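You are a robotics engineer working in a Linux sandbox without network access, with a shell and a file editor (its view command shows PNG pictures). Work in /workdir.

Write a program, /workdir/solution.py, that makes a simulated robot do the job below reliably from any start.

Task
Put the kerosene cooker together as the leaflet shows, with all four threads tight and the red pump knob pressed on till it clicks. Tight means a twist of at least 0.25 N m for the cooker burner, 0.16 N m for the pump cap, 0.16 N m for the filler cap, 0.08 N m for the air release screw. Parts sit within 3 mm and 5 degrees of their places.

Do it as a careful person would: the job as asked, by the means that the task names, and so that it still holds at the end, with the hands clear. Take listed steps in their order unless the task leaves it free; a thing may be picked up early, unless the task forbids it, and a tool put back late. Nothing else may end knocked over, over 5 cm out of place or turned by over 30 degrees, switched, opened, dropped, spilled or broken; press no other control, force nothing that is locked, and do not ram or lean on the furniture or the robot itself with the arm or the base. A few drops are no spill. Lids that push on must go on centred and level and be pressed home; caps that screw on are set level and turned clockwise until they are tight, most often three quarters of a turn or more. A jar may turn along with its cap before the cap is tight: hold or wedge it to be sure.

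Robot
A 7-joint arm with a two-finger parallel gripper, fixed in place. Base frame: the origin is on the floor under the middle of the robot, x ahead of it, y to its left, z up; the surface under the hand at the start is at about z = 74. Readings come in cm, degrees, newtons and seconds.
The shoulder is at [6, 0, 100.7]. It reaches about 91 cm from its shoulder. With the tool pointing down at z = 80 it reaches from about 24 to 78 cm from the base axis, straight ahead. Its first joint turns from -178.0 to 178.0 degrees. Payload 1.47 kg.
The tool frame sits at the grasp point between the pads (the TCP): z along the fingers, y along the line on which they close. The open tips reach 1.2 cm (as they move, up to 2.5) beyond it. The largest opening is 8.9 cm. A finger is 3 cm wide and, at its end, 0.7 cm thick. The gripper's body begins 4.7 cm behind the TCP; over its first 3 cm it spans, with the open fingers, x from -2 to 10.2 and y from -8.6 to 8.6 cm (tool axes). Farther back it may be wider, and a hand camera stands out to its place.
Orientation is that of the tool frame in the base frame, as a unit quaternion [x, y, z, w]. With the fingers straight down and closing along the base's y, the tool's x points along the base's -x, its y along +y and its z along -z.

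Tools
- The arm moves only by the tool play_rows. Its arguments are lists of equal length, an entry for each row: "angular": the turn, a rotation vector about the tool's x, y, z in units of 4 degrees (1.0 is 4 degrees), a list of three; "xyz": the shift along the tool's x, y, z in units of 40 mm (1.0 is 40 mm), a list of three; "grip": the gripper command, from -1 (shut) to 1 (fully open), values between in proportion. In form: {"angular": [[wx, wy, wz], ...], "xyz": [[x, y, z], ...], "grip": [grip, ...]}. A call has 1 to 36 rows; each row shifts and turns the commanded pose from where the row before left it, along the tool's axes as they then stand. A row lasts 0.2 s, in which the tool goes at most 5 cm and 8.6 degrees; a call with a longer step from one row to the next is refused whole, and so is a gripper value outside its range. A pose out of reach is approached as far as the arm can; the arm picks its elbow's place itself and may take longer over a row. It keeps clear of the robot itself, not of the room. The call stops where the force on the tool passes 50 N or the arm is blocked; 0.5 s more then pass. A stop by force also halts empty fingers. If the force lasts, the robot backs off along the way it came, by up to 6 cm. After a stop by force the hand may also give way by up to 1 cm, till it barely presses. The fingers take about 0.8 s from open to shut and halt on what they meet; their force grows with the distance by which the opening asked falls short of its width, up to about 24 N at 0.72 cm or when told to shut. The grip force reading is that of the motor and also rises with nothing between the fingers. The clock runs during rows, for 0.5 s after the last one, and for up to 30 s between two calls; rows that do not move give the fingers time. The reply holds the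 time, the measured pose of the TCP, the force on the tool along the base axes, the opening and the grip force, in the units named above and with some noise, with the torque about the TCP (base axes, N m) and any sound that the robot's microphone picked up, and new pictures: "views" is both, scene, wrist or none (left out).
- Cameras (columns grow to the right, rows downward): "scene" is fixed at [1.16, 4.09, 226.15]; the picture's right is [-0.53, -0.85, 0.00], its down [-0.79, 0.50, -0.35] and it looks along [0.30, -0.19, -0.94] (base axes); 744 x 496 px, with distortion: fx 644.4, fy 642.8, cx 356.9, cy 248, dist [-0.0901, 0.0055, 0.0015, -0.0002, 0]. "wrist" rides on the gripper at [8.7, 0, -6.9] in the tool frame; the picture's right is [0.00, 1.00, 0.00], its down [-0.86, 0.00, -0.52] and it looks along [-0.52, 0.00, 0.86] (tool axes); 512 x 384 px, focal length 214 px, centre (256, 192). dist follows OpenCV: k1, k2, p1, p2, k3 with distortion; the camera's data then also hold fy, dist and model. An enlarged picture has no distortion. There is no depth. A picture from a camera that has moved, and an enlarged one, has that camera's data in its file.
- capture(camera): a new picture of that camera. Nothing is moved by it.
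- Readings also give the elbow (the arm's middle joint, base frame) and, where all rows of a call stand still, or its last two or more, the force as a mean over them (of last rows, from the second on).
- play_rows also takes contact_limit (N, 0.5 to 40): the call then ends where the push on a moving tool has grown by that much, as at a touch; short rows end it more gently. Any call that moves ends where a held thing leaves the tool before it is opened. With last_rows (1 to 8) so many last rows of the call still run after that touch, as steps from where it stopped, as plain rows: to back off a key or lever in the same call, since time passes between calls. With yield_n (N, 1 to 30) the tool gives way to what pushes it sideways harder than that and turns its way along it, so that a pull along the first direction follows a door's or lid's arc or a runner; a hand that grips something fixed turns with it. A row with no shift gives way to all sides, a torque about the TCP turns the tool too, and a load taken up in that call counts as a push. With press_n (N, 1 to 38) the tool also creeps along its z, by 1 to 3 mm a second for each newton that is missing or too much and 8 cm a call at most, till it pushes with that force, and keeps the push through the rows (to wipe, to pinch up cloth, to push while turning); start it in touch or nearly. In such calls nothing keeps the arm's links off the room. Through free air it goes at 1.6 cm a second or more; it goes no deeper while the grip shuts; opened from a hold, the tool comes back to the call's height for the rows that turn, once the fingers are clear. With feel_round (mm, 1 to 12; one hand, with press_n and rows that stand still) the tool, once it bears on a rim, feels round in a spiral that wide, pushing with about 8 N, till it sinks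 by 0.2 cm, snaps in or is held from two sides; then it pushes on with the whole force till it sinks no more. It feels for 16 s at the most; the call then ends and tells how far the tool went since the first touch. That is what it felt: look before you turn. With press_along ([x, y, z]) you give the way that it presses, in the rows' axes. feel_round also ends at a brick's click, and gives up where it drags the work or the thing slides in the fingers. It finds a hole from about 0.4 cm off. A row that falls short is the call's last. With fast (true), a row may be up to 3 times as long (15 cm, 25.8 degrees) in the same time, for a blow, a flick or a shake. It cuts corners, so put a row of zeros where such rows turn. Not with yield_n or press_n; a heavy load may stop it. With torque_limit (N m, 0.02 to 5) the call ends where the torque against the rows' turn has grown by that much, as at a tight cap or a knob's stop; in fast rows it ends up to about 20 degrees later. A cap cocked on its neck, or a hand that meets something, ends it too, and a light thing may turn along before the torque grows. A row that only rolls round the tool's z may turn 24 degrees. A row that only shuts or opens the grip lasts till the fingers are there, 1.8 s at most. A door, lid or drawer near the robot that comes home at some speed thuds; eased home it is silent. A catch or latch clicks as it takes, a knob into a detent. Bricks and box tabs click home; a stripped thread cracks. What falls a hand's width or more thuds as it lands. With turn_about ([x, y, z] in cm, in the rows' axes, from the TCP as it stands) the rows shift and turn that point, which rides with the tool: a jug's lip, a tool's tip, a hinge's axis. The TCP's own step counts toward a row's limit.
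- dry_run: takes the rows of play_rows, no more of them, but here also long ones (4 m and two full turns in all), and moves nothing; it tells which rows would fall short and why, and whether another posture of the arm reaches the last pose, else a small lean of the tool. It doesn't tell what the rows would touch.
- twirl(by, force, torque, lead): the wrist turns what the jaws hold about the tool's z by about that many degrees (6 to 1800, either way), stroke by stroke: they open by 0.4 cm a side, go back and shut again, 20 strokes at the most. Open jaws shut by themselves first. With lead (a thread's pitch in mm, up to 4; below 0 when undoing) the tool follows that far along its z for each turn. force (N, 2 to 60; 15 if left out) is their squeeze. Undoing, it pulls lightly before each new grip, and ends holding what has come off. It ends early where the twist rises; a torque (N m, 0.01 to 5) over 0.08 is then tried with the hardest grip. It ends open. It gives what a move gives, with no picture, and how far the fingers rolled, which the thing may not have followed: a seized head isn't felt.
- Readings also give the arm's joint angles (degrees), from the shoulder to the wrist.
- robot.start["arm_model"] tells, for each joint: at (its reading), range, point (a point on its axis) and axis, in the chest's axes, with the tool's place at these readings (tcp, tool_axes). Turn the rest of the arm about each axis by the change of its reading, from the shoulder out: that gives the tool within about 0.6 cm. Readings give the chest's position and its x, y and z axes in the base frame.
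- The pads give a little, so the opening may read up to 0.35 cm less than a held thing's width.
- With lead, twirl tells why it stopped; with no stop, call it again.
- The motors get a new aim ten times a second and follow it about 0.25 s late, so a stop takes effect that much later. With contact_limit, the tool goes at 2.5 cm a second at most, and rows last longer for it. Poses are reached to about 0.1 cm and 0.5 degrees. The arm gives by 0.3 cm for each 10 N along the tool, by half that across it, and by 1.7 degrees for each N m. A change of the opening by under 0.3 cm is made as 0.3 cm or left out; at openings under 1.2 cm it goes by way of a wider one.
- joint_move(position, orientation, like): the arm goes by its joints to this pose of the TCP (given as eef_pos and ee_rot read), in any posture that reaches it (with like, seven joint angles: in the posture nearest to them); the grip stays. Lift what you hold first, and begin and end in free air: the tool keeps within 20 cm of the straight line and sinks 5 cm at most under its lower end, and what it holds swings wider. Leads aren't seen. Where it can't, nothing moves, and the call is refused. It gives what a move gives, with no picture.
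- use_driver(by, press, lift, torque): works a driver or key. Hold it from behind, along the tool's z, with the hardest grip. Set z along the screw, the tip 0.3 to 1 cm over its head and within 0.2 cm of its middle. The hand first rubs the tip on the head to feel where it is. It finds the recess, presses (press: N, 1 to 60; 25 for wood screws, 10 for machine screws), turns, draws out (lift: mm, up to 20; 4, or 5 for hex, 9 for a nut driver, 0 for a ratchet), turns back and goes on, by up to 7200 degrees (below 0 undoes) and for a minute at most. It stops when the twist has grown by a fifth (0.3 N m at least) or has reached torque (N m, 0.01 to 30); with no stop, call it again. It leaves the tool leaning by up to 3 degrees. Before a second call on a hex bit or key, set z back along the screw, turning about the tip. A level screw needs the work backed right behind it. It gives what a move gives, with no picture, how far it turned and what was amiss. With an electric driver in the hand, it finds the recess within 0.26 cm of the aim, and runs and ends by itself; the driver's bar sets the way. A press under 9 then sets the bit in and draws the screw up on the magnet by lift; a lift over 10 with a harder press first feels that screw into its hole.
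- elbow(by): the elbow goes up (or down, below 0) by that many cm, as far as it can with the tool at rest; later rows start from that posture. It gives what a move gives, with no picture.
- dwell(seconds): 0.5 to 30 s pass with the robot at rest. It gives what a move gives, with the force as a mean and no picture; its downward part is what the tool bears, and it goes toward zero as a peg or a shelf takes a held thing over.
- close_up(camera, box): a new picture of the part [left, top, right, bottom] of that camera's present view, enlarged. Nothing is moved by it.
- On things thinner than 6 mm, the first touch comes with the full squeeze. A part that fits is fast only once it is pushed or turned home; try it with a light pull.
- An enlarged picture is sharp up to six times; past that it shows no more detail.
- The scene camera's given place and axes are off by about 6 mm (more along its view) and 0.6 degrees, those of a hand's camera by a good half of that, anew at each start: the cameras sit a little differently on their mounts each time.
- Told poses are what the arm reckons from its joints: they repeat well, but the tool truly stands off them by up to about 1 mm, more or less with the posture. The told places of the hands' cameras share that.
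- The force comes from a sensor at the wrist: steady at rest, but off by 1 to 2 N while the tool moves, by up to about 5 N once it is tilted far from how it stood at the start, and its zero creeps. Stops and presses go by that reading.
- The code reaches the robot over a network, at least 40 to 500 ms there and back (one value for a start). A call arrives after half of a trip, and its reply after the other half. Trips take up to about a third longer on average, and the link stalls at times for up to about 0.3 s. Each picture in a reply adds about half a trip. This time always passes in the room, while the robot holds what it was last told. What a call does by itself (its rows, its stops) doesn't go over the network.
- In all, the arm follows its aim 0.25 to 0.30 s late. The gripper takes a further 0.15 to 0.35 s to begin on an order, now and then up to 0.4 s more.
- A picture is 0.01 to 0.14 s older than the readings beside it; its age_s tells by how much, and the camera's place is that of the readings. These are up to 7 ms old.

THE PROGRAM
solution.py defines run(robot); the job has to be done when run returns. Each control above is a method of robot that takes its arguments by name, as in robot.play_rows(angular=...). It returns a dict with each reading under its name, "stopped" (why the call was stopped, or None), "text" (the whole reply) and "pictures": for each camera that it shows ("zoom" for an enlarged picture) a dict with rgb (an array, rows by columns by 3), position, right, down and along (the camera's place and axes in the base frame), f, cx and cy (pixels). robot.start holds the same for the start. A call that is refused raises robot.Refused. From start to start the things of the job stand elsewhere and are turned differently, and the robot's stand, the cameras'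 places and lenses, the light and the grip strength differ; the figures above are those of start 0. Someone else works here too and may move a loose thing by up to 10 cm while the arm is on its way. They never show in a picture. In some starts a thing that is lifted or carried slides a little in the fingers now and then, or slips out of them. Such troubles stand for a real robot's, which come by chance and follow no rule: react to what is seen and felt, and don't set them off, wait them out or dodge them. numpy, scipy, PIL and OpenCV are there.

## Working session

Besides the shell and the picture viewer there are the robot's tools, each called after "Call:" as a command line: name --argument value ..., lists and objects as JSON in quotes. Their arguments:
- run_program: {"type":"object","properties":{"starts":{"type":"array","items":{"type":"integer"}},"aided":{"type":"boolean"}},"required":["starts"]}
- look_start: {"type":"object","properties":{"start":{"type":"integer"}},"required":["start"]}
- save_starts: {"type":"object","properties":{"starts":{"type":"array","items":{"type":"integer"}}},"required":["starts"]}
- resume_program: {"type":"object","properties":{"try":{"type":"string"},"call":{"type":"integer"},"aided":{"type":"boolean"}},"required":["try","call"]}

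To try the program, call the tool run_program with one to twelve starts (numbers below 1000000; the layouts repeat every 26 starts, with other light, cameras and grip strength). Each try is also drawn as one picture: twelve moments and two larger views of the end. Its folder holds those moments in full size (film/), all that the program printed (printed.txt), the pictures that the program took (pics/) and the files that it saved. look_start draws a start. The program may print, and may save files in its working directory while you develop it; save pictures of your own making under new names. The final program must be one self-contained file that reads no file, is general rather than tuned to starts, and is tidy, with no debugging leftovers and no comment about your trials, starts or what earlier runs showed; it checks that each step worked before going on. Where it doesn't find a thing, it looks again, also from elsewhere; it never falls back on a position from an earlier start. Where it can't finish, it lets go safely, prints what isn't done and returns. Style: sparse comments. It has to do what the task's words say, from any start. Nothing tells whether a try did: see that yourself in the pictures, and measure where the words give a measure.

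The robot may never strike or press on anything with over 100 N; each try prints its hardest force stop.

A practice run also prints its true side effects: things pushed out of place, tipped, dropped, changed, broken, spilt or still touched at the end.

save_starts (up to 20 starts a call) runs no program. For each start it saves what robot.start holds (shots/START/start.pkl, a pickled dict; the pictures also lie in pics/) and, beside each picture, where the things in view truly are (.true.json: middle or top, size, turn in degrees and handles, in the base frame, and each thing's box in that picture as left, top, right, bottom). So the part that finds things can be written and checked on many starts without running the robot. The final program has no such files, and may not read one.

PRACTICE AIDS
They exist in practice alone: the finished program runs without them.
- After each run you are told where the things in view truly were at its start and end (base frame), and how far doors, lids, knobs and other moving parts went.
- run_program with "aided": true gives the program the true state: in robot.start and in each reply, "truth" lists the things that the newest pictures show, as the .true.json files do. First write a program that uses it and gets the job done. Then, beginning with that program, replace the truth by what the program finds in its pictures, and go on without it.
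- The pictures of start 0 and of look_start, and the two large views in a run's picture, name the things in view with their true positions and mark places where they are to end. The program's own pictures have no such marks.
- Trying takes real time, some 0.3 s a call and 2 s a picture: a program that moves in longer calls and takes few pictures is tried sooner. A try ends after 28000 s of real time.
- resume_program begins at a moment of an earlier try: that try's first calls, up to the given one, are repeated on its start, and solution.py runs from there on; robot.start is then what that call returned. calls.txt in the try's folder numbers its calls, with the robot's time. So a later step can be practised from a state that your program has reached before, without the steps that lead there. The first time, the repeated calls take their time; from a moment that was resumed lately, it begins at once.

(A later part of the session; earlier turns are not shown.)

```bash
cd /workdir && cat build.sh && wc -l src/* tmp/devlib.py tmp/exp1.py && cat src/a_geometry.py
```

```text
#!/bin/sh
cd /workdir; cat src/[a-z]_*.py $1 > solution.py; python3 -m py_compile solution.py
  196 src/a_geometry.py
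   56 src/b_things.py
  207 src/c_pictures.py
  150 src/d_arm.py
  210 src/e_job.py
   33 tmp/devlib.py
   30 tmp/exp1.py
  882 total
"""Puts the kerosene cooker together in the order of its leaflet. Units: cm, degrees, N."""
import itertools

import cv2
import numpy as np
from scipy import ndimage
from scipy.optimize import least_squares
from scipy.spatial.transform import Rotation

TABLE = 74.0
UP = np.array([0.0, 0.0, 1.0])


class Trouble(Exception):
    """A step did not work out."""


# ---------------------------------------------------------------- geometry

def turn(axis, degrees):
    c, s = np.cos(np.radians(degrees)), np.sin(np.radians(degrees))
    i, j = {'x': (1, 2), 'y': (2, 0), 'z': (0, 1)}[axis]
    R = np.eye(3)
    R[i, i], R[i, j], R[j, i], R[j, j] = c, -s, s, c
    return R


def pose(position=(0, 0, 0), R=None):
    T = np.eye(4)
    T[:3, 3] = position
    if R is not None:
        T[:3, :3] = R
    return T


def twist(x):
    """The pose of a shift x[:3] and a rotation vector x[3:]."""
    return pose(x[:3], cv2.Rodrigues(np.radians(np.asarray(x[3:6], float)))[0])


def inverse(T):
    return pose(-T[:3, :3].T @ T[:3, 3], T[:3, :3].T)


def apply(T, points):
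    return np.asarray(points, float) @ T[:3, :3].T + T[:3, 3]


def raised(T, height):
    return pose(height * UP) @ T


def standing(x, y, yaw=0.0):
    return pose([x, y, TABLE], turn('z', yaw))


def heading(vector):
    return np.degrees(np.arctan2(vector[1], vector[0]))


def wrap(degrees):
    return (degrees + 180) % 360 - 180


def unit(vector):
    return vector / np.maximum(np.linalg.norm(vector, axis=-1, keepdims=True), 1e-9)


def tilt(T):
    return np.degrees(np.arccos(np.clip(T[2, 2], -1, 1)))


def apart(A, B):
    return np.linalg.norm(A[:2, 3] - B[:2, 3])


def hand_axes(yaw, lean=0.0):
    """Fingers down, the camera's side towards yaw and lifted by lean."""
    return turn('z', yaw) @ turn('x', 180) @ turn('y', lean)


def hand_angles(T):
    yaw = heading(T[:3, 1]) + 90
    z = turn('z', -yaw) @ T[:3, 2]
    return yaw, np.degrees(np.arctan2(z[0], -z[2]))


def circle(radius, z, x=0.0, y=0.0):
    t = np.linspace(0, 2 * np.pi, int(np.clip(30 * radius, 24, 60)), endpoint=False)
    return np.c_[x + radius * np.cos(t), y + radius * np.sin(t), z + 0 * t, -np.sin(t), np.cos(t), 0 * t]


def lines(corners, gap=0.15, closed=False):
    corners = np.array(corners, float)
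    samples = []
    for a, b in zip(corners, np.roll(corners, -1, 0) if closed else corners[1:]):
        n = max(1, int(np.linalg.norm(b - a) / gap))
        samples += [np.r_[a + (b - a) * (i + 0.5) / n, unit(b - a)] for i in range(n)]
    return np.array(samples)


def polygon(radius, z, sides, first):
    return lines([turn('z', first + 360 * i / sides) @ [radius, 0, z] for i in range(sides)], closed=True)


def tube(outer, low, high, inner=-1e3):
    return pose([0, 0, -(low + high) / 2]), 'tube', (inner, outer, (high - low) / 2)


def box(low, high):
    low, high = np.array(low, float), np.array(high, float)
    return pose(-(low + high) / 2), 'box', np.abs(high - low) / 2


class Shape:
    """Sharp edges and round flanks to match with pictures, and solids that hide or obstruct."""

    def __init__(self, edges=(), solids=(), flanks=()):
        self.edges = np.vstack([np.zeros((0, 6)), *edges])
        self.solids = list(solids)
        self.flanks = [f if len(f) == 4 else (np.eye(4), *f) for f in flanks]

    def __add__(self, other):
        return Shape([self.edges, other.edges], self.solids + other.solids, self.flanks + other.flanks)

    def at(self, T):
        edges = np.c_[apply(T, self.edges[:, :3]), self.edges[:, 3:] @ T[:3, :3].T]
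        return Shape([edges], [(S @ inverse(T), kind, size) for S, kind, size in self.solids],
                     [(T @ F, *size) for F, *size in self.flanks])

    def distance(self, points):
        nearest = np.full(np.shape(points)[:-1], np.inf)
        for S, kind, size in self.solids:
            q = apply(S, points)
            if kind == 'box':
                d = np.abs(q) - size
            else:
                r = np.hypot(q[..., 0], q[..., 1])
                d = np.stack([np.maximum(size[0] - r, r - size[1]), np.abs(q[..., 2]) - size[2]], -1)
            nearest = np.minimum(nearest, np.linalg.norm(np.maximum(d, 0), axis=-1) + np.minimum(d.max(-1), 0))
        return nearest

    def hides(self, points, eye):
        steps = np.r_[0.12, 0.22, 0.35, np.arange(0.5, 3, 0.18), np.arange(3, 16, 0.45)]
        return (self.distance(points[:, None] + unit(eye - points)[:, None] * steps[:, None]) < -0.025).any(1)

    def outline(self, eye):
        """Points and tangents of the edges that face the eye."""
        edges = [self.edges]
        for F, radius, low, high in self.flanks:
            e = apply(inverse(F), eye)
            spread = np.degrees(np.arccos(min(1, radius / np.hypot(e[0], e[1]))))
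            for side in (-spread, spread):
                R = turn('z', heading(e) + side)
                edges.append(lines(apply(F, [R @ [radius, 0, low], R @ [radius, 0, high]]),
                                   max(0.12, (high - low) / 25)))
        edges = np.vstack(edges)
        return edges[~self.hides(edges[:, :3], eye)]


def revolved(circles, tubes, flanks=()):
    return Shape([circle(*c) for c in circles], [tube(*t) for t in tubes], flanks)


def fourfold(shape):
    return sum((shape.at(pose(R=turn('z', a))) for a in (90, 180, 270)), shape)


def finger_tip(opening):
    """How far the tips stand beyond the TCP: they swing on links 5.5 cm long."""
    return np.sqrt(5.5 ** 2 - (opening / 2 - 0.9) ** 2) - 3.0


def gripper(opening):
    tip, y = finger_tip(opening), opening / 2
    solids = [box([-2.2, -5.2, -16], [2.2, 5.2, -4.5])]
    for s in (-1, 1):
        solids += [box([-1.6, s * (y - 0.03), tip - 4], [1.6, s * (y + 1.0), tip + 0.1]),
                   box([-1.7, s * (y + 0.3), tip - 5], [1.7, s * (y + 1.8), tip - 2]),
                   box([-1.7, s * max(0, y - 1), -9], [1.7, s * (y + 4.4), tip - 4.2])]
    return Shape(solids=solids)


def hand_balls(opening):
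    """Balls (x, y, z, radius) that wrap the hand, in the tool's frame."""
    tip, y = finger_tip(opening), opening / 2
    balls = [(9.5, 0, -8.1, 2.3), (7, 0, -10.8, 1.2), (5, 0, -13, 1.5), (-3.9, 0, -10.2, 2), (-3.9, 0, -13, 2),
             (0, 0, -17, 4.3), (0, 0, -21, 4.8), (0, 0, -25, 5)]
    balls += [(0, b, z, r) for b in (-2.9, 0, 2.9) for z, r in ((-6.8, 2.3), (-10, 2.8), (-13.5, 3.4))]
    for s in (-1, 1):
        balls += [(x, s * (y + r), tip - back, r) for x in (-1.15, -0.4, 0.4, 1.15)
                  for back, r in ((0.35, 0.37), (1.1, 0.42), (2, 0.5), (3, 0.6))]
        balls += [(x, s * (y + 0.9), tip - 4.5, 1.2) for x in (-0.6, 0.6)]
        balls += [(0, s * (y + 1.8), tip - 6.3, 1.6), (0, s * (3.6 + 0.8 * y), -7.3, 1.6)]
    return np.array(balls, float)
```

```bash
cd /workdir && cat src/b_things.py src/c_pictures.py
```

```text
# ---------------------------------------------------------------- the things, each with its foot at the origin

CUP = revolved([(2.69, 1.4), (2.49, 1.4), (0.54, 0.28)], [(2.69, 0, 1.4, 2.49), (2.69, 0, 0.28, 0.54)],
               [(2.7, 0.2, 1.3)])
BURNER = revolved([(0.6, 5.68), (2.9, 4.3), (2.05, 5.8), (2.26, 5.8)],
                  [(2.3, 4.3, 5.8, 2.0), (2.9, 4.1, 4.3), (0.6, 4.3, 5.68), (1.1, 0, 4.1)])
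INNER_CAP = revolved([(1.0, 2.5), (1.2, 2.3)], [(1.2, 0, 2.3), (1.0, 0, 2.5)], [(1.2, 0.2, 2.2)])
OUTER_CAP = revolved([(1.7, 3.17), (1.9, 2.97)], [(1.9, 0, 2.97), (1.7, 0, 3.17)], [(1.9, 0.2, 2.9)])
WIND_RING = revolved([(2.78, 2.6), (2.38, 2.6)], [(2.78, 0, 2.6, 2.38)], [(2.78, 0.2, 2.5)])
FILLER_CAP = revolved([(1.4, 1.6), (1.6, 1.4)], [(1.6, 0, 1.4), (1.4, 0, 1.6)])
PUMP_CAP = revolved([(0.41, 1.45), (1.56, 1.45)], [(1.56, 0, 1.45, 0.41)])
KNOB = revolved([(1.1, 1.9), (1.3, 1.7), (1.3, 0.05)], [(1.3, 0, 1.7), (1.1, 0, 1.9)], [(1.3, 0.2, 1.6)])
LEG = revolved([(0.2, 14.1), (0.6, 12.8)], [(0.6, 0, 12.8), (0.4, 12.8, 13.7)],
               [(0.6, 0.5, 12.6), (0.4, 12.9, 13.6)])
PLUNGER = revolved([(0.21, 9.8), (0.85, 3.2)], [(0.85, 0, 3.2), (0.3, 3.2, 9.7)], [(0.3, 3.6, 9.5)])

PAN_SUPPORT = fourfold(Shape(
    [circle(0.46, 1.4, 7.5, 7.5), circle(1.08, 1.4, 7.5, 7.5)]
    + [lines([(x, s * 0.6, 1.4), (x, s * 6.2, 1.4)], 0.5) for x in (7.1, 7.9) for s in (-1, 1)]
    + [lines([(7.9, -0.25, 2), (3.4, -0.25, 2), (3.4, 0.25, 2), (7.9, 0.25, 2)], 0.4)],
    [box([7.1, -7.5, 0], [7.9, 7.5, 1.42]), box([3.4, -0.25, 0.6], [7.9, 0.25, 2])]
) + revolved([], [(1.08, 0, 1.4, 0.46)]).at(pose([7.5, 7.5, 0])))

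WING = [(0.82, 1.16), (1.42, 1.6), (1.48, 1.75), (1.48, 2.25), (1.38, 2.49), (1.15, 2.58)]
AIR_SCREW = Shape(
    [circle(0.84, 0), circle(0.42, 0), circle(0.84, 1.1)]
    + [lines([(x, y, z) for x, z in WING] + [(-x, y, z) for x, z in WING[::-1]], 0.1) for y in (-0.25, 0.25)],
    [tube(0.84, 0, 1.1), box([-1.45, -0.25, 1.62], [1.45, 0.25, 2.45]), box([-1.1, -0.25, 1.35], [1.1, 0.25, 2.57]),
     box([-0.8, -0.25, 1], [0.8, 0.25, 2])], [(0.85, 0.05, 1.05)])
SCREW_LYING = pose([0, 0, 0.72], turn('x', 112)) @ pose([0, 0, -1.3])

LEG_HOLES = (-8.0, -2.667, 2.667, 8.0)
HOLDER = Shape([lines([(-10.5, -3, 3.6), (10.5, -3, 3.6), (10.5, 3, 3.6), (-10.5, 3, 3.6)], 0.5, True)],
               [box([-10.5, -3, 0], [10.5, 3, 3.6])])
BLOCK = Shape([lines([(-2.8, -2.8, 4), (2.8, -2.8, 4), (2.8, 2.8, 4), (-2.8, 2.8, 4)], 0.3, True), circle(0.95, 4)],
              [box([-2.8, -2.8, 0], [2.8, 2.8, 4])])
LEAFLET = Shape(solids=[box([-0.2, -21, 0], [0.5, 21, 29.7])]).at(pose(R=turn('y', 30))) \
    + Shape(solids=[box([0, -21, 0], [18, 21, 1]), box([7, -21, 0], [16, 21, 12])])

# The body's origin is under the burner's stud; x runs to the tank, y to the pump's end of it.
SOCKETS = [(-7.5, -7.5), (-7.5, 7.5), (7.5, -7.5), (7.5, 7.5)]
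VALVE, FILLER, PUMP = (17.2, -6.63), (17.2, -0.43), (17.2, 5.97)
STUD = Shape([circle(0.39, 6.87), polygon(1.3, 5.2, 6, 30)], [tube(0.45, 5.2, 6.8), tube(1.12, 0, 5.2)])
SOCKET = revolved([(1.05, 5.13), (0.82, 5.13)], [(1.05, 0, 5.13)])
VALVE_STUD = revolved([(0.2, 12.2)], [(0.25, 11, 12.15), (0.65, 10, 11)], [(0.25, 11.3, 12.1)])
FILLER_NECK = revolved([(1.0, 12.1)], [(1.0, 10, 12.1)])
PUMP_NECK = revolved([(1.2, 12.2), (1.04, 12.2)], [(1.2, 10, 12.2)])
FRAME = Shape(solids=[tube(5.1, -9.7, 9.7)]).at(pose([17.2, 0, 5.5], turn('x', 90))) \
    + fourfold(Shape(solids=[box([7.2, -7.5, 0], [7.8, 7.5, 2.6])])) \
    + Shape(solids=[box([0, -0.4, 2.5], [13, 0.4, 4]), box([-0.9, -7.5, 0], [0.9, 7.5, 1]),
                    box([7.5, -8, 0], [22, 8, 1])])
FITTINGS = [(STUD, (0, 0, 6)), (VALVE_STUD, (*VALVE, 12)), (FILLER_NECK, (*FILLER, 12)), (PUMP_NECK, (*PUMP, 12))] \
    + [(SOCKET, (*s, 5)) for s in SOCKETS]
BODY = sum((shape.at(pose([x, y, 0])) for shape, (x, y, _) in FITTINGS), FRAME)


# ---------------------------------------------------------------- pictures

class Picture:
    """A pinhole picture. mount corrects the told camera; hand is what of the robot may be in the way."""

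    def __init__(self, data, mount=np.zeros(6), hand=Shape()):
        self.rgb, self.f = data['rgb'], data['f']
        self.centre = np.array([data['cx'], data['cy']]) - 0.5
        if 'dist' in data:
            K = np.array([[self.f, 0, self.centre[0]], [0, data['fy'], self.centre[1]], [0, 0, 1]])
            square = K.copy()
            square[1, 1] = self.f
            self.rgb = cv2.undistort(self.rgb, K, np.array(data['dist'], float), None, square)
        axes = np.array([data['right'], data['down'], data['along']]).T
        self.told = pose(data['position'], Rotation.from_matrix(axes).as_matrix())
        self.camera = self.told @ twist(mount)
        self.hand = hand
        self.tone = np.sqrt(self.rgb.astype(np.float32) + 4)
        self.fields = {}

    @property
    def eye(self):
        return self.camera[:3, 3]

    def project(self, points):
        q = (points - self.eye) @ self.camera[:3, :3]
        return self.f * q[..., :2] / np.maximum(q[..., 2:], 0.1) + self.centre

    def scale(self, point):
        """Pixels to a centimetre at that point."""
        return self.f / np.linalg.norm(point - self.eye)

    def frames(self, points, margin=3):
        uv = self.project(points)
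        return ((uv >= margin) & (uv <= np.array(self.rgb.shape[1::-1]) - 1 - margin)).all(-1)

    def outline(self, shape, T, others=Shape()):
        """The shape's edge samples, in its own frame, that this picture shows."""
        edges = shape.outline(apply(inverse(T), self.eye))
        edges = edges[self.frames(apply(T, edges[:, :3]))]
        return edges[~(self.hand + others).hides(apply(T, edges[:, :3]), self.eye)]

    def normals(self, points, tangents):
        t = unit(self.project(points + 0.01 * tangents) - self.project(points))
        return np.stack([t[..., 1], -t[..., 0]], -1)

    def field(self, shrink):
        """Edge directions as doubled angles, of length near 1 on any clear edge."""
        if shrink not in self.fields:
            small = cv2.resize(self.tone, None, fx=1 / shrink, fy=1 / shrink, interpolation=cv2.INTER_AREA)
            small = cv2.GaussianBlur(small, (0, 0), 0.9 if shrink == 1 else 0.6)
            gx, gy = cv2.Sobel(small, -1, 1, 0) / 8, cv2.Sobel(small, -1, 0, 1) / 8
            power = (gx * gx + gy * gy).sum(2)
            power += max(0.1 ** 2, 3 * np.percentile(power, 40)) + 0.15 * cv2.dilate(power, np.ones((3, 3)))
            self.fields[shrink] = np.dstack([(gx * gx - gy * gy).sum(2) / power, 2 * (gx * gy).sum(2) / power])
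        return self.fields[shrink]

    def agreement(self, points, tangents, shifts, grain):
        """For each shift of the samples, the sum of how well they run along edges."""
        shrink = int(2 ** np.clip(np.round(np.log2(grain * self.scale(points.mean(0)))), 0, 4))
        n = self.normals(points, tangents)
        wanted = np.c_[n[:, 0] ** 2 - n[:, 1] ** 2, 2 * n[:, 0] * n[:, 1]].astype(np.float32)
        R = self.camera[:3, :3]
        q = ((points - self.eye) @ R).astype(np.float32) + (shifts @ R).astype(np.float32)[:, None]
        uv = q[..., :2] * (np.float32(self.f / shrink) / q[..., 2:])
        uv += ((self.centre + 0.5) / shrink - 0.5).astype(np.float32)
        return np.einsum('mnk,nk->m', cv2.remap(self.field(shrink), uv, None, cv2.INTER_LINEAR), wanted)

    def edges_near(self, points, tangents, reach):
        """The strongest edge across each sample: its pixel, the normal there, and a weight."""
        scale = self.scale(points.mean(0))
        reach = max(1.5, reach * scale)
        uv, n = self.project(points), self.normals(points, tangents)
        offsets = np.arange(-reach - 1.5, reach + 1.6, 0.5)
        across = (uv[:, None] + offsets[:, None] * n[:, None]).astype(np.float32)
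        smooth = cv2.GaussianBlur(self.tone, (0, 0), max(0.8, 0.012 * scale))
        profile = cv2.remap(smooth, across, None, cv2.INTER_LINEAR, borderMode=cv2.BORDER_REPLICATE)
        slope = np.linalg.norm(profile[:, 2:] - profile[:, :-2], axis=2)
        a, b, c, offsets = slope[:, :-2], slope[:, 1:-1], slope[:, 2:], offsets[2:-2]
        peaks = np.where((b > a) & (b >= c), b * np.exp(-(offsets / reach) ** 2), 0)
        best = np.arange(len(uv)), peaks.argmax(1)
        found = offsets[best[1]] + 0.25 * (a[best] - c[best]) / np.minimum(a[best] - 2 * b[best] + c[best], -1e-6)
        return uv + found[:, None] * n, n / scale, np.clip(peaks[best] / 0.25 - 0.2, 0, 1)


class Match:
    """Fits a shape to pictures. It may shift and turn by span, along and about the axes of pivot."""

    def __init__(self, pictures, shape, T, span, pivot=None, others=Shape()):
        self.pictures, self.shape, self.others = pictures, shape, others
        self.pivot = pose(T[:3, 3]) if pivot is None else pivot
        self.rest = inverse(self.pivot) @ T
        self.span = np.array(span, float)
        self.x = np.zeros(6)
        self.score = 0.0

    def placed(self, x):
        return self.pivot @ twist(x) @ self.rest

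    @property
    def pose(self):
        return self.placed(self.x)

    def sights(self, x):
        sights = [(p, p.outline(self.shape, self.placed(x), self.others)) for p in self.pictures]
        return [(p, edges) for p, edges in sights if len(edges) >= 8]

    def rate(self, sights, x, shifts, grain):
        T = self.placed(x)
        total = np.zeros(len(shifts))
        for p, edges in sights:
            total += p.agreement(apply(T, edges[:, :3]), edges[:, 3:] @ T[:3, :3].T,
                                 shifts @ self.pivot[:3, :3].T, grain)
        return total / max(20, sum(len(edges) for _, edges in sights))

    def search(self, grain=0.08, fine=0.03):
        """Coarse to fine over the whole span, following up the few best places."""
        lever = np.sqrt((apply(self.rest, self.shape.edges[:, :3]) ** 2).sum(1).mean())
        steps = np.r_[1, 1, 1, np.full(3, np.degrees(1 / lever))]
        while np.prod(2 * np.ceil(self.span / steps / grain) + 1) > 40000:
            grain *= 1.2
        starts, counts = [self.x], np.ceil(self.span / steps / grain)
        while True:
            axes = [np.arange(-n, n + 1) * s * grain for n, s in zip(counts, steps)]
            shifts = np.array(list(itertools.product(*axes[:3])))
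            found = []
            for start in starts:
                sights, seen_at = self.sights(start), start
                for angles in itertools.product(*axes[3:]):
                    x = start + np.r_[0, 0, 0, angles]
                    if np.abs(x - seen_at).max() > 20:
                        sights, seen_at = self.sights(x), x
                    scores = np.concatenate([self.rate(sights, x, part, grain)
                                             for part in np.array_split(shifts, 1 + len(shifts) // 4000)])
                    found += [(scores[i], x + np.r_[shifts[i], 0, 0, 0]) for i in np.argsort(-scores)[:40]]
            found.sort(key=lambda f: -f[0])
            starts = []
            for _, x in found[:400]:
                if len(starts) < 4 and all(np.abs((x - s) / steps).max() > 2.1 * grain for s in starts):
                    starts.append(x)
            if grain <= fine:
                self.score, self.x = found[0]
                return self
            grain, counts = grain / 2, np.where(self.span > 0, [2, 2, 2, 1, 1, 1], 0)

    def refine(self, mount=None, reaches=(0.08, 0.05, 0.035)):
        """Least squares on the edges; with mount, the camera's seat is fitted too and returned."""
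        free = self.span > 0
        count = free.sum()

        def spread(v):
            x = self.x.copy()
            x[free] = v[:count]
            if mount is not None:
                for p in self.pictures:
                    p.camera = p.told @ twist(v[count:])
            return x

        v = np.r_[self.x[free], [] if mount is None else mount]
        loose = np.r_[self.span[free], [] if mount is None else np.ones(6)]
        for reach in reaches:
            T = self.pose
            pairs = [(p, e[:, :3], *p.edges_near(apply(T, e[:, :3]), e[:, 3:] @ T[:3, :3].T, reach))
                     for p, e in self.sights(self.x)]

            def misfit(v):
                T = self.placed(spread(v))
                return np.concatenate([((p.project(apply(T, e)) - uv) * n).sum(1) * w for p, e, uv, n, w in pairs]
                                      + [0.02 * v / loose])

            v = least_squares(misfit, v, loss='cauchy', f_scale=0.4 * reach, x_scale=loose, max_nfev=15).x
            self.x = spread(v)
        self.score = self.rate(self.sights(self.x), self.x, np.zeros((1, 3)), 0.03)[0]
        return self if mount is None else v[count:]


def locate(pictures, shape, T, span, pivot=None, others=Shape()):
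    return Match(pictures, shape, T, span, pivot, others).search().refine()


def calibrate(pictures, body):
    """The hand camera's true seat and the body's pose, from close-ups of the body's fittings."""
    pairs = []
    for p, (shape, spot) in pictures:
        match = Match([p], shape, body @ pose([spot[0], spot[1], 0]), [2.2, 2.2, 0, 0, 0, 0]).search()
        if match.score > 0.4:
            pairs.append((p, spot, p.project(apply(match.pose, [0, 0, spot[2]]))))

    def misfit(v):
        T = body @ twist([v[0], v[1], 0, 0, 0, v[2]])
        errors = []
        for p, spot, uv in pairs:
            p.camera = p.told @ twist(v[3:])
            errors += list((p.project(apply(T, spot)) - uv) / p.scale(apply(T, spot)))
        return np.r_[errors, 0.05 * v[3:]]

    v = least_squares(misfit, np.zeros(9), loss='soft_l1', f_scale=0.1).x
    v = least_squares(misfit, v, loss='cauchy', f_scale=0.05).x
    good = np.hypot(*misfit(v)[:-6].reshape(-1, 2).T) < 0.2
    if good.sum() < 8:
        raise Trouble('the fittings of the body were not made out')
    match = Match([p for (p, _, _), ok in zip(pairs, good) if ok], BODY, body @ twist([v[0], v[1], 0, 0, 0, v[2]]),
                  [1, 1, 0, 0, 0, 3])
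    mount = match.refine(v[3:], (0.12, 0.08, 0.05, 0.035))
    return mount, match.pose
```

```bash
cd /workdir && cat src/d_arm.py src/e_job.py
```

```text
# ---------------------------------------------------------------- the arm

CAMERA = pose([8.675, 0, -6.995], np.array([[0, 1, 0], [-0.8558, 0, -0.5173], [-0.5173, 0, 0.8558]]).T)
WIDEST = 8.89


def between(A, B, step=4.0, angle=8.0):
    """Evenly spaced poses from A (left out) to B."""
    shift, spin = B[:3, 3] - A[:3, 3], Rotation.from_matrix(A[:3, :3].T @ B[:3, :3]).as_rotvec(degrees=True)
    n = int(max(1, np.ceil(np.linalg.norm(shift) / step), np.ceil(np.linalg.norm(spin) / angle)))
    return [pose(shift * i / n) @ A @ twist(np.r_[0, 0, 0, spin * i / n]) for i in range(1, n + 1)]


class Arm:
    def __init__(self, robot):
        self.robot, self.state = robot, robot.start
        self.grip, self.resting = 1.0, False
        self.mount = np.zeros(6)
        self.lens = robot.start['pictures']['wrist']
        model = robot.start['arm_model']
        chest = pose(robot.start['chest position'], np.array(robot.start['chest axes']).T)
        self.zero, self.limits = np.array(model['at']), np.array(model['range'])
        self.pivots, self.axes = apply(chest, model['point']), unit(np.array(model['axis']) @ chest[:3, :3].T)
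        self.tool = chest @ pose(model['tcp'], np.array(model['tool_axes']).T)
        self.shoulder = self.pivots[1]

    @property
    def pose(self):
        return pose(self.state['eef_pos'], Rotation.from_quat(self.state['ee_rot']).as_matrix())

    @property
    def opening(self):
        return self.state['opening']

    def polar(self, T):
        """Bearing, distance and height of the tool, its yaw from the bearing, and its lean."""
        out = T[:3, 3] - self.shoulder
        yaw, lean = hand_angles(T)
        return np.array([heading(out), np.hypot(out[0], out[1]), T[2, 3], wrap(yaw - heading(out)), lean])

    def from_polar(self, bearing, distance, height, yaw, lean):
        x, y, _ = self.shoulder + turn('z', bearing) @ [distance, 0, 0]
        return pose([x, y, height], hand_axes(bearing + yaw, lean))

    def slack(self, T):
        """By how much the pose lies within the arm's reach."""
        wrist = T[:3, 3] - 24.67 * T[:3, 2] - self.shoulder
        along = wrist @ T[:3, 2]
        stretch = np.hypot(along, np.linalg.norm(wrist - along * T[:3, 2]) - 7.6)
        return min(64.9 - stretch, stretch - 18, np.hypot(wrist[0], wrist[1]) - 18)

    def links(self, joints):
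        """The tool's pose, and each joint's point and axis."""
        T, points, axes = np.eye(4), [], []
        for point, axis, angle in zip(self.pivots, self.axes, joints - self.zero):
            points.append(apply(T, point))
            axes.append(T[:3, :3] @ axis)
            T = T @ pose(point) @ twist(np.r_[0, 0, 0, axis * angle]) @ pose(-point)
        return T @ self.tool, np.array(points), np.array(axes)

    def posture(self, T):
        """Joint angles for the pose with the elbow up, or None."""
        bearing, _, _, yaw, _ = self.polar(T)
        joints = np.array([bearing, 17, 0, 86, 0, 69, -yaw])
        for i in range(50):
            now, points, axes = self.links(joints)
            error = np.r_[T[:3, 3] - now[:3, 3], 20 * cv2.Rodrigues(T[:3, :3] @ now[:3, :3].T)[0].ravel()]
            if i >= 12 and np.linalg.norm(error) < 0.02:
                return joints
            J = np.vstack([np.cross(axes, now[:3, 3] - points).T, 20 * axes.T])
            upright = np.array([0, 0, 1, 0, 0.25, 0, 0]) * (i < 12)
            step = np.linalg.solve(J.T @ J + np.diag(upright + 0.5), J.T @ error - upright * np.radians(joints))
            joints = joints + np.degrees(step) * min(1, 0.35 / (np.abs(step).max() + 1e-9))
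            joints = np.clip(joints, self.limits[:, 0] + 4, self.limits[:, 1] - 4)
        return None

    def call(self, name, **arguments):
        self.state = getattr(self.robot, name)(**arguments)
        self.resting = name == 'dwell'
        return self.state

    def rest(self):
        if not self.resting:
            self.call('dwell', seconds=0.5)

    def follow(self, poses, **options):
        """Plays the poses as rows; returns why it stopped, or None."""
        for first in range(0, len(poses), 36):
            path = [poses[first - 1] if first else self.pose] + poses[first:first + 36]
            steps = [inverse(A) @ B for A, B in zip(path, path[1:])]
            reply = self.call(
                'play_rows', xyz=[(s[:3, 3] / 4).tolist() for s in steps], grip=[self.grip] * len(steps),
                angular=[(Rotation.from_matrix(s[:3, :3]).as_rotvec(degrees=True) / 4).tolist() for s in steps],
                **options)
            if reply['stopped']:
                return reply['stopped']
        return None

    def move(self, goal, step=3.0, **options):
        return self.follow(between(self.pose, goal, step), **options)

    def rise(self, height, step=2.0):
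        return self.move(raised(self.pose, height), step)

    def settle(self, goal, point=(0, 0, 0), within=0.035):
        """Nudges the tool until the point that rides with it is right over its goal: the joints stick."""
        for _ in range(5):
            self.rest()
            error = apply(goal, point) - apply(self.pose, point)
            if np.hypot(error[0], error[1]) < within:
                return
            self.move(pose(error * [0.7, 0.7, 0]) @ self.pose)

    def open(self, width):
        self.grip = float(np.clip(2 * width / WIDEST - 1, -1, 1))
        self.call('play_rows', angular=[[0, 0, 0]], xyz=[[0, 0, 0]], grip=[self.grip])

    def straighten(self, goal):
        """Brings the elbow back up if it has wandered."""
        joints = self.posture(goal)
        if joints is not None and np.abs(joints - self.state['joint angles']).max() > 25:
            try:
                self.call('joint_move', position=goal[:3, 3].tolist(), like=joints.tolist(),
                          orientation=Rotation.from_matrix(goal[:3, :3]).as_quat().tolist())
            except self.robot.Refused:
                pass

    def snap(self, window):
        self.rest()
        data = dict(self.robot.close_up(camera='wrist', box=[float(b) for b in window])['pictures']['zoom'])
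        tool = np.array([data['right'], data['down'], data['along']]).T @ CAMERA[:3, :3].T
        data['position'] = self.pose[:3, 3] + tool @ CAMERA[:3, 3]
        return Picture(data, self.mount, gripper(self.opening).at(self.pose))

    def look(self, points, margin):
        """A close-up round the points, or None if they are out of view."""
        q = apply(inverse(self.pose @ CAMERA @ twist(self.mount)), np.reshape(points, (-1, 3)))
        if q[:, 2].min() < 2:
            return None
        size = np.array(self.lens['rgb'].shape[1::-1])
        uv = self.lens['f'] * q[:, :2] / q[:, 2:] + [self.lens['cx'], self.lens['cy']]
        pad = (self.lens['f'] * margin * np.linalg.norm(q, axis=1) / q[:, 2] ** 2)[:, None]
        low, high = np.clip((uv - pad).min(0), 0, size), np.clip((uv + pad).max(0), 0, size)
        if not ((uv.mean(0) > 0) & (uv.mean(0) < size)).all():
            return None
        half = size / 2 * np.clip(((high - low) / size).max(), 1 / 6, 1)
        middle = np.clip((low + high) / 2, half, size - half)
        return self.snap(np.clip(np.r_[middle - half, middle + half], 0, np.r_[size, size]))


# ---------------------------------------------------------------- the job

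class Part:
    """width and low: where the fingers take it; seat: its foot's place on the body; entry: how far above that
    it first meets anything; mark: the name of what it goes on."""

    def __init__(self, name, shape, width, low, seat, entry, mark, torque=None):
        self.name, self.shape, self.width, self.low = name, shape, width, low
        self.seat, self.entry, self.mark, self.torque = pose(seat), entry, mark, torque
        self.radius = np.hypot(*shape.edges[:, :2].T).max()
        self.height = shape.edges[:, 2].max()

    def grasp(self, yaw, lean):
        """The tool's pose in the part's frame, with the fingers' lowest corner at low."""
        R, aside = hand_axes(yaw, lean), -0.9 * np.clip(lean / 20, -1, 1)
        height = self.low + (1.45 - abs(aside)) * abs(np.sin(np.radians(lean)))
        return pose(height * UP - R @ [aside, 0, finger_tip(self.width)], R)

    def balls(self):
        """Balls that wrap it, in its own frame."""
        if self.radius > 5:
            return np.array([(*(turn('z', a) @ [7.5, y, 1]), 1.4) for a in (0, 90, 180, 270)
                             for y in np.arange(-7.5, 7, 2.5)])
        r = min(self.radius, 1.0)
        ring = [turn('z', a) @ [self.radius - r, 0, 0] for a in range(0, 360, 45 if self.radius > 1 else 360)]
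        return np.array([(x, y, z, 1.2 * r) for x, y, _ in ring for z in np.arange(0.5 * r, self.height, 1.2)])


PARTS = [
    Part('spirit cup', CUP, 5.4, 0.25, (0, 0, 5.2), 1.7, 'stud'),
    Part('burner', BURNER, 4.6, 4.5, (0, 0, 5.48), 1.4, 'stud', 0.25),
    Part('inner cap', INNER_CAP, 2.4, 1.4, (0, 0, 10.0), 1.3, 'burner'),
    Part('outer cap', OUTER_CAP, 3.8, 1.5, (0, 0, 10.0), 2.6, 'burner'),
    Part('wind ring', WIND_RING, 5.56, 0.8, (0, 0, 9.8), 3.4, 'outer cap'),
    *[Part(f'leg {i + 1}', LEG, 1.2, 10.3, (*s, 1.0), 4.2, f'socket {i + 1}') for i, s in enumerate(SOCKETS)],
    Part('pan support', PAN_SUPPORT, 0.5, 0.55, (0, 0, 13.8), 1.4, 'legs'),
    Part('air screw', AIR_SCREW, 0.5, 1.3, (*VALVE, 11.1), 1.1, 'valve', 0.08),
    Part('filler cap', FILLER_CAP, 3.2, 0.25, (*FILLER, 10.8), 1.3, 'filler', 0.16),
    Part('plunger', PLUNGER, 0.6, 7.7, (*PUMP, 5.0), 7.2, 'pump'),
    Part('pump cap', PUMP_CAP, 3.2, 0.25, (*PUMP, 11.0), 3.8, 'plunger', 0.16),
    Part('knob', KNOB, 2.6, 0.3, (*PUMP, 13.5), 1.3, 'plunger'),
]
PART = {part.name: part for part in PARTS}
SHAPES = {'body': BODY, 'holder': HOLDER, 'block': BLOCK, 'leaflet': LEAFLET, **{p.name: p.shape for p in PARTS}}
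MARKS = dict(zip(['stud', 'valve', 'filler', 'pump', 'socket 1', 'socket 2', 'socket 3', 'socket 4'], FITTINGS))
LEANS = (0, 8, 15, 22, 28, 34, -8, -16)
YAWS = np.arange(-150, 151, 15)


class Job:
    def __init__(self, robot):
        self.arm = Arm(robot)
        self.where = {}
        self.fitted = []
        self.load = None

    # ---- room to move

    def scenery(self, *left_out):
        return sum((SHAPES[name].at(T) for name, T in self.where.items() if name not in left_out), Shape())

    def room(self, poses, balls, scenery):
        """The least gap between the scenery and the balls, for each pose of the tool."""
        points = np.array([apply(T, balls[:, :3]) for T in poses])
        return (scenery.distance(points) - balls[:, 3]).min(1)

    def best_grasp(self, part, T, lean, spare, heights, yaws=None):
        """The best way round to hold the part standing at T, as (worth, the tool's pose)."""
        bearing = heading(T[:3, 3] - self.arm.shoulder)
        if part.shape is PAN_SUPPORT:
            tools = [T @ pose(R=turn('z', a)) @ pose([4.85, 0, 0]) @ part.grasp(yaw, lean)
                     for a in (0, 90, 180, 270) for yaw in yaws or (0, 180)]
        else:
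            tools = [pose(T[:3, 3]) @ part.grasp(yaw, lean) for yaw in yaws or bearing + YAWS]
        tools = [G for G in tools if abs(self.arm.polar(G)[3]) < 160
                 and min(self.arm.slack(raised(G, h)) for h in heights) > 0.7]
        if not tools:
            return -np.inf, None
        balls, scenery = hand_balls(part.width + spare), self.scenery(part.name, *self.beneath(part, T))
        gaps = np.min([self.room([raised(G, h) for G in tools], balls, scenery) for h in (0, 1.5, 3, 5, 8, 12)], 0)
        worth = [2 * min(gap, 0.3) + min(gap, 1.5) - abs(self.arm.polar(G)[3]) / 300 - abs(lean) / 15
                 + 0.3 * min(3, min(self.arm.slack(raised(G, h)) for h in heights)) for gap, G in zip(gaps, tools)]
        return max(worth), tools[int(np.argmax(worth))]

    def beneath(self, part, T):
        """The fitted parts that this one nests with: its grasp is made to clear them."""
        return [name for name in self.fitted if apart(self.where[name], T) < 1 and name != 'pan support']

    def plan(self, part, seat):
        """The tool's poses at the part and at its seat, with the same grasp."""
        best = None
        for lean in LEANS:
            worth, take = self.best_grasp(part, self.where[part.name], lean, 2.0, (0, 9))
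            if take is None:
                continue
            yaws = None
            if part.shape is PAN_SUPPORT:
                yaws = [0 if take[:3, 0] @ (take - self.where[part.name])[:3, 3] > 0 else 180]
            more, put = self.best_grasp(part, seat, lean, 1.2, (0, part.entry + 5), yaws)
            if put is not None and (best is None or worth + more > best[0]):
                best = worth + more, take, put
            if best and best[0] > 5:
                break
        if best is None:
            raise Trouble(f'the {part.name} is out of reach')
        return best[1:]

    def route(self, goal):
        """Up, round the shoulder and down: the lowest such way that is clear."""
        arm = self.arm
        a, b = arm.polar(arm.pose), arm.polar(goal)
        balls, scenery = hand_balls(arm.opening), self.scenery()
        if self.load:
            part, held = self.load
            balls = np.vstack([balls, np.c_[apply(held, part.balls()[:, :3]), part.balls()[:, 3]]])
            scenery = self.scenery(part.name)
        best = None
        for height, inward in itertools.product(np.arange(max(a[2], b[2]), 123, 2.0), (0, 8, 16)):
            length = np.hypot(np.radians(b[0] - a[0]) * max(a[1], b[1]), b[1] - a[1]) + 2 * inward
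            n = int(max(1, np.ceil(length / 2.8), np.ceil((abs(b[0] - a[0] + b[3] - a[3]) + abs(b[4] - a[4])) / 7.5)))
            way = []
            for t in np.linspace(0, 1, n + 1):
                bearing, distance, _, yaw, lean = a + t * (b - a)
                T = arm.from_polar(bearing, distance - inward * np.sin(np.pi * t), height, yaw, lean)
                way.append(T)
            for i in range(1, n):
                while arm.slack(way[i]) < 0.5 and arm.polar(way[i])[1] > 45:
                    way[i] = arm.from_polar(*(arm.polar(way[i]) - [0, 0.7, 0, 0, 0]))
            gap = self.room(way, balls, scenery)
            worth = min(gap.min(), 1.8) + 5 * min(0, min(arm.slack(T) for T in way) - 0.3)
            if best is None or worth > best[0] + 0.1:
                best = worth, way
            if worth >= 1.8:
                break
        stops = [arm.pose] + best[1] + [goal]
        return [T for A, B in zip(stops, stops[1:]) for T in between(A, B)]

    def travel(self, goal):
        stop = self.arm.follow(self.route(goal))
        if stop:
            raise Trouble(f'stopped on the way: {stop}')
        self.arm.straighten(goal)
        if np.abs(self.arm.pose - goal).max() > 0.25:
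            self.arm.move(goal)

    # ---- looking

    def sight(self, name, shape, T, span, pivot=None, left_out=()):
        """Takes a close-up of the shape and fits it."""
        picture = self.arm.look(apply(T, shape.edges[:, :3]), 0.3 + max(span[:2]))
        if picture is None:
            return Match([], shape, T, span, pivot)
        return locate([picture], shape, T, span, pivot, self.scenery(name, *left_out))

    def calibrate(self):
        arm, body, pictures = self.arm, self.where['body'], []
        bearing, distance = arm.polar(body @ pose([5, 0, 0]))[:2]
        for yaw in (0, -115, 115):
            self.travel(arm.from_polar(bearing, np.clip(distance, 35, 60), TABLE + 30, yaw, 0))
            for fitting in FITTINGS:
                picture = arm.look(apply(body, fitting[1]), 3.2)
                if picture is not None:
                    pictures.append((picture, fitting))
        arm.mount, self.where['body'] = calibrate(pictures, body)

    def in_hand(self, part):
        """Looks at how the part sits between the fingers."""
        arm = self.arm
        arm.rest()
        pad = arm.pose @ pose([0, 0, finger_tip(part.width) - 0.7])
        match = self.sight(part.name, part.shape, arm.pose @ self.load[1], [0.8, 0.08, 1.2, 0, 12, 0], pad)
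        self.load = part, inverse(arm.pose) @ match.pose
        return match

    def aim(self, part):
        """Looks at what the part goes on, and gives its seat."""
        body = self.where['body']
        if part.mark in MARKS:
            shape, (x, y, _) = MARKS[part.mark]
            T, name = body @ pose([x, y, 0]), 'body'
        else:
            shape, T, name = SHAPES[part.mark], self.where[part.mark], part.mark
        self.where[part.name] = self.arm.pose @ self.load[1]
        match = self.sight(name, shape, T, [1, 1, 0, 0, 0, 0])
        return pose(np.r_[match.x[:2], 0]) @ pose(np.r_[T[:2, 3] - (body @ part.seat)[:2, 3], 0]) @ body @ part.seat

    # ---- handling

    def pick(self, part, take):
        arm = self.arm
        grasp = inverse(pose(self.where[part.name][:3, 3])) @ take
        arm.open(min(WIDEST, part.width + 2.0))
        self.travel(raised(take, max(7, part.height - part.low + 2)))
        match = self.sight(part.name, part.shape, self.where[part.name], [1.2, 1.2, 0, 0, 0, 0])
        self.where[part.name] = match.pose
        take = pose(match.pose[:3, 3]) @ grasp
        arm.move(raised(take, part.height - part.low + 0.7))
        arm.settle(take, within=0.06)
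        arm.move(take, 0.4, contact_limit=6)
        arm.open(0)
        self.load = part, inverse(arm.pose) @ match.pose
        arm.rise(5, 1.0)

    def goal_for(self, part, seat):
        """The tool's pose that stands the held part on its seat."""
        T = self.arm.pose @ self.load[1]
        level = Rotation.align_vectors([UP], [T[:3, 2]])[0].as_matrix()
        return pose(seat[:3, 3], level @ T[:3, :3]) @ inverse(self.load[1])
```

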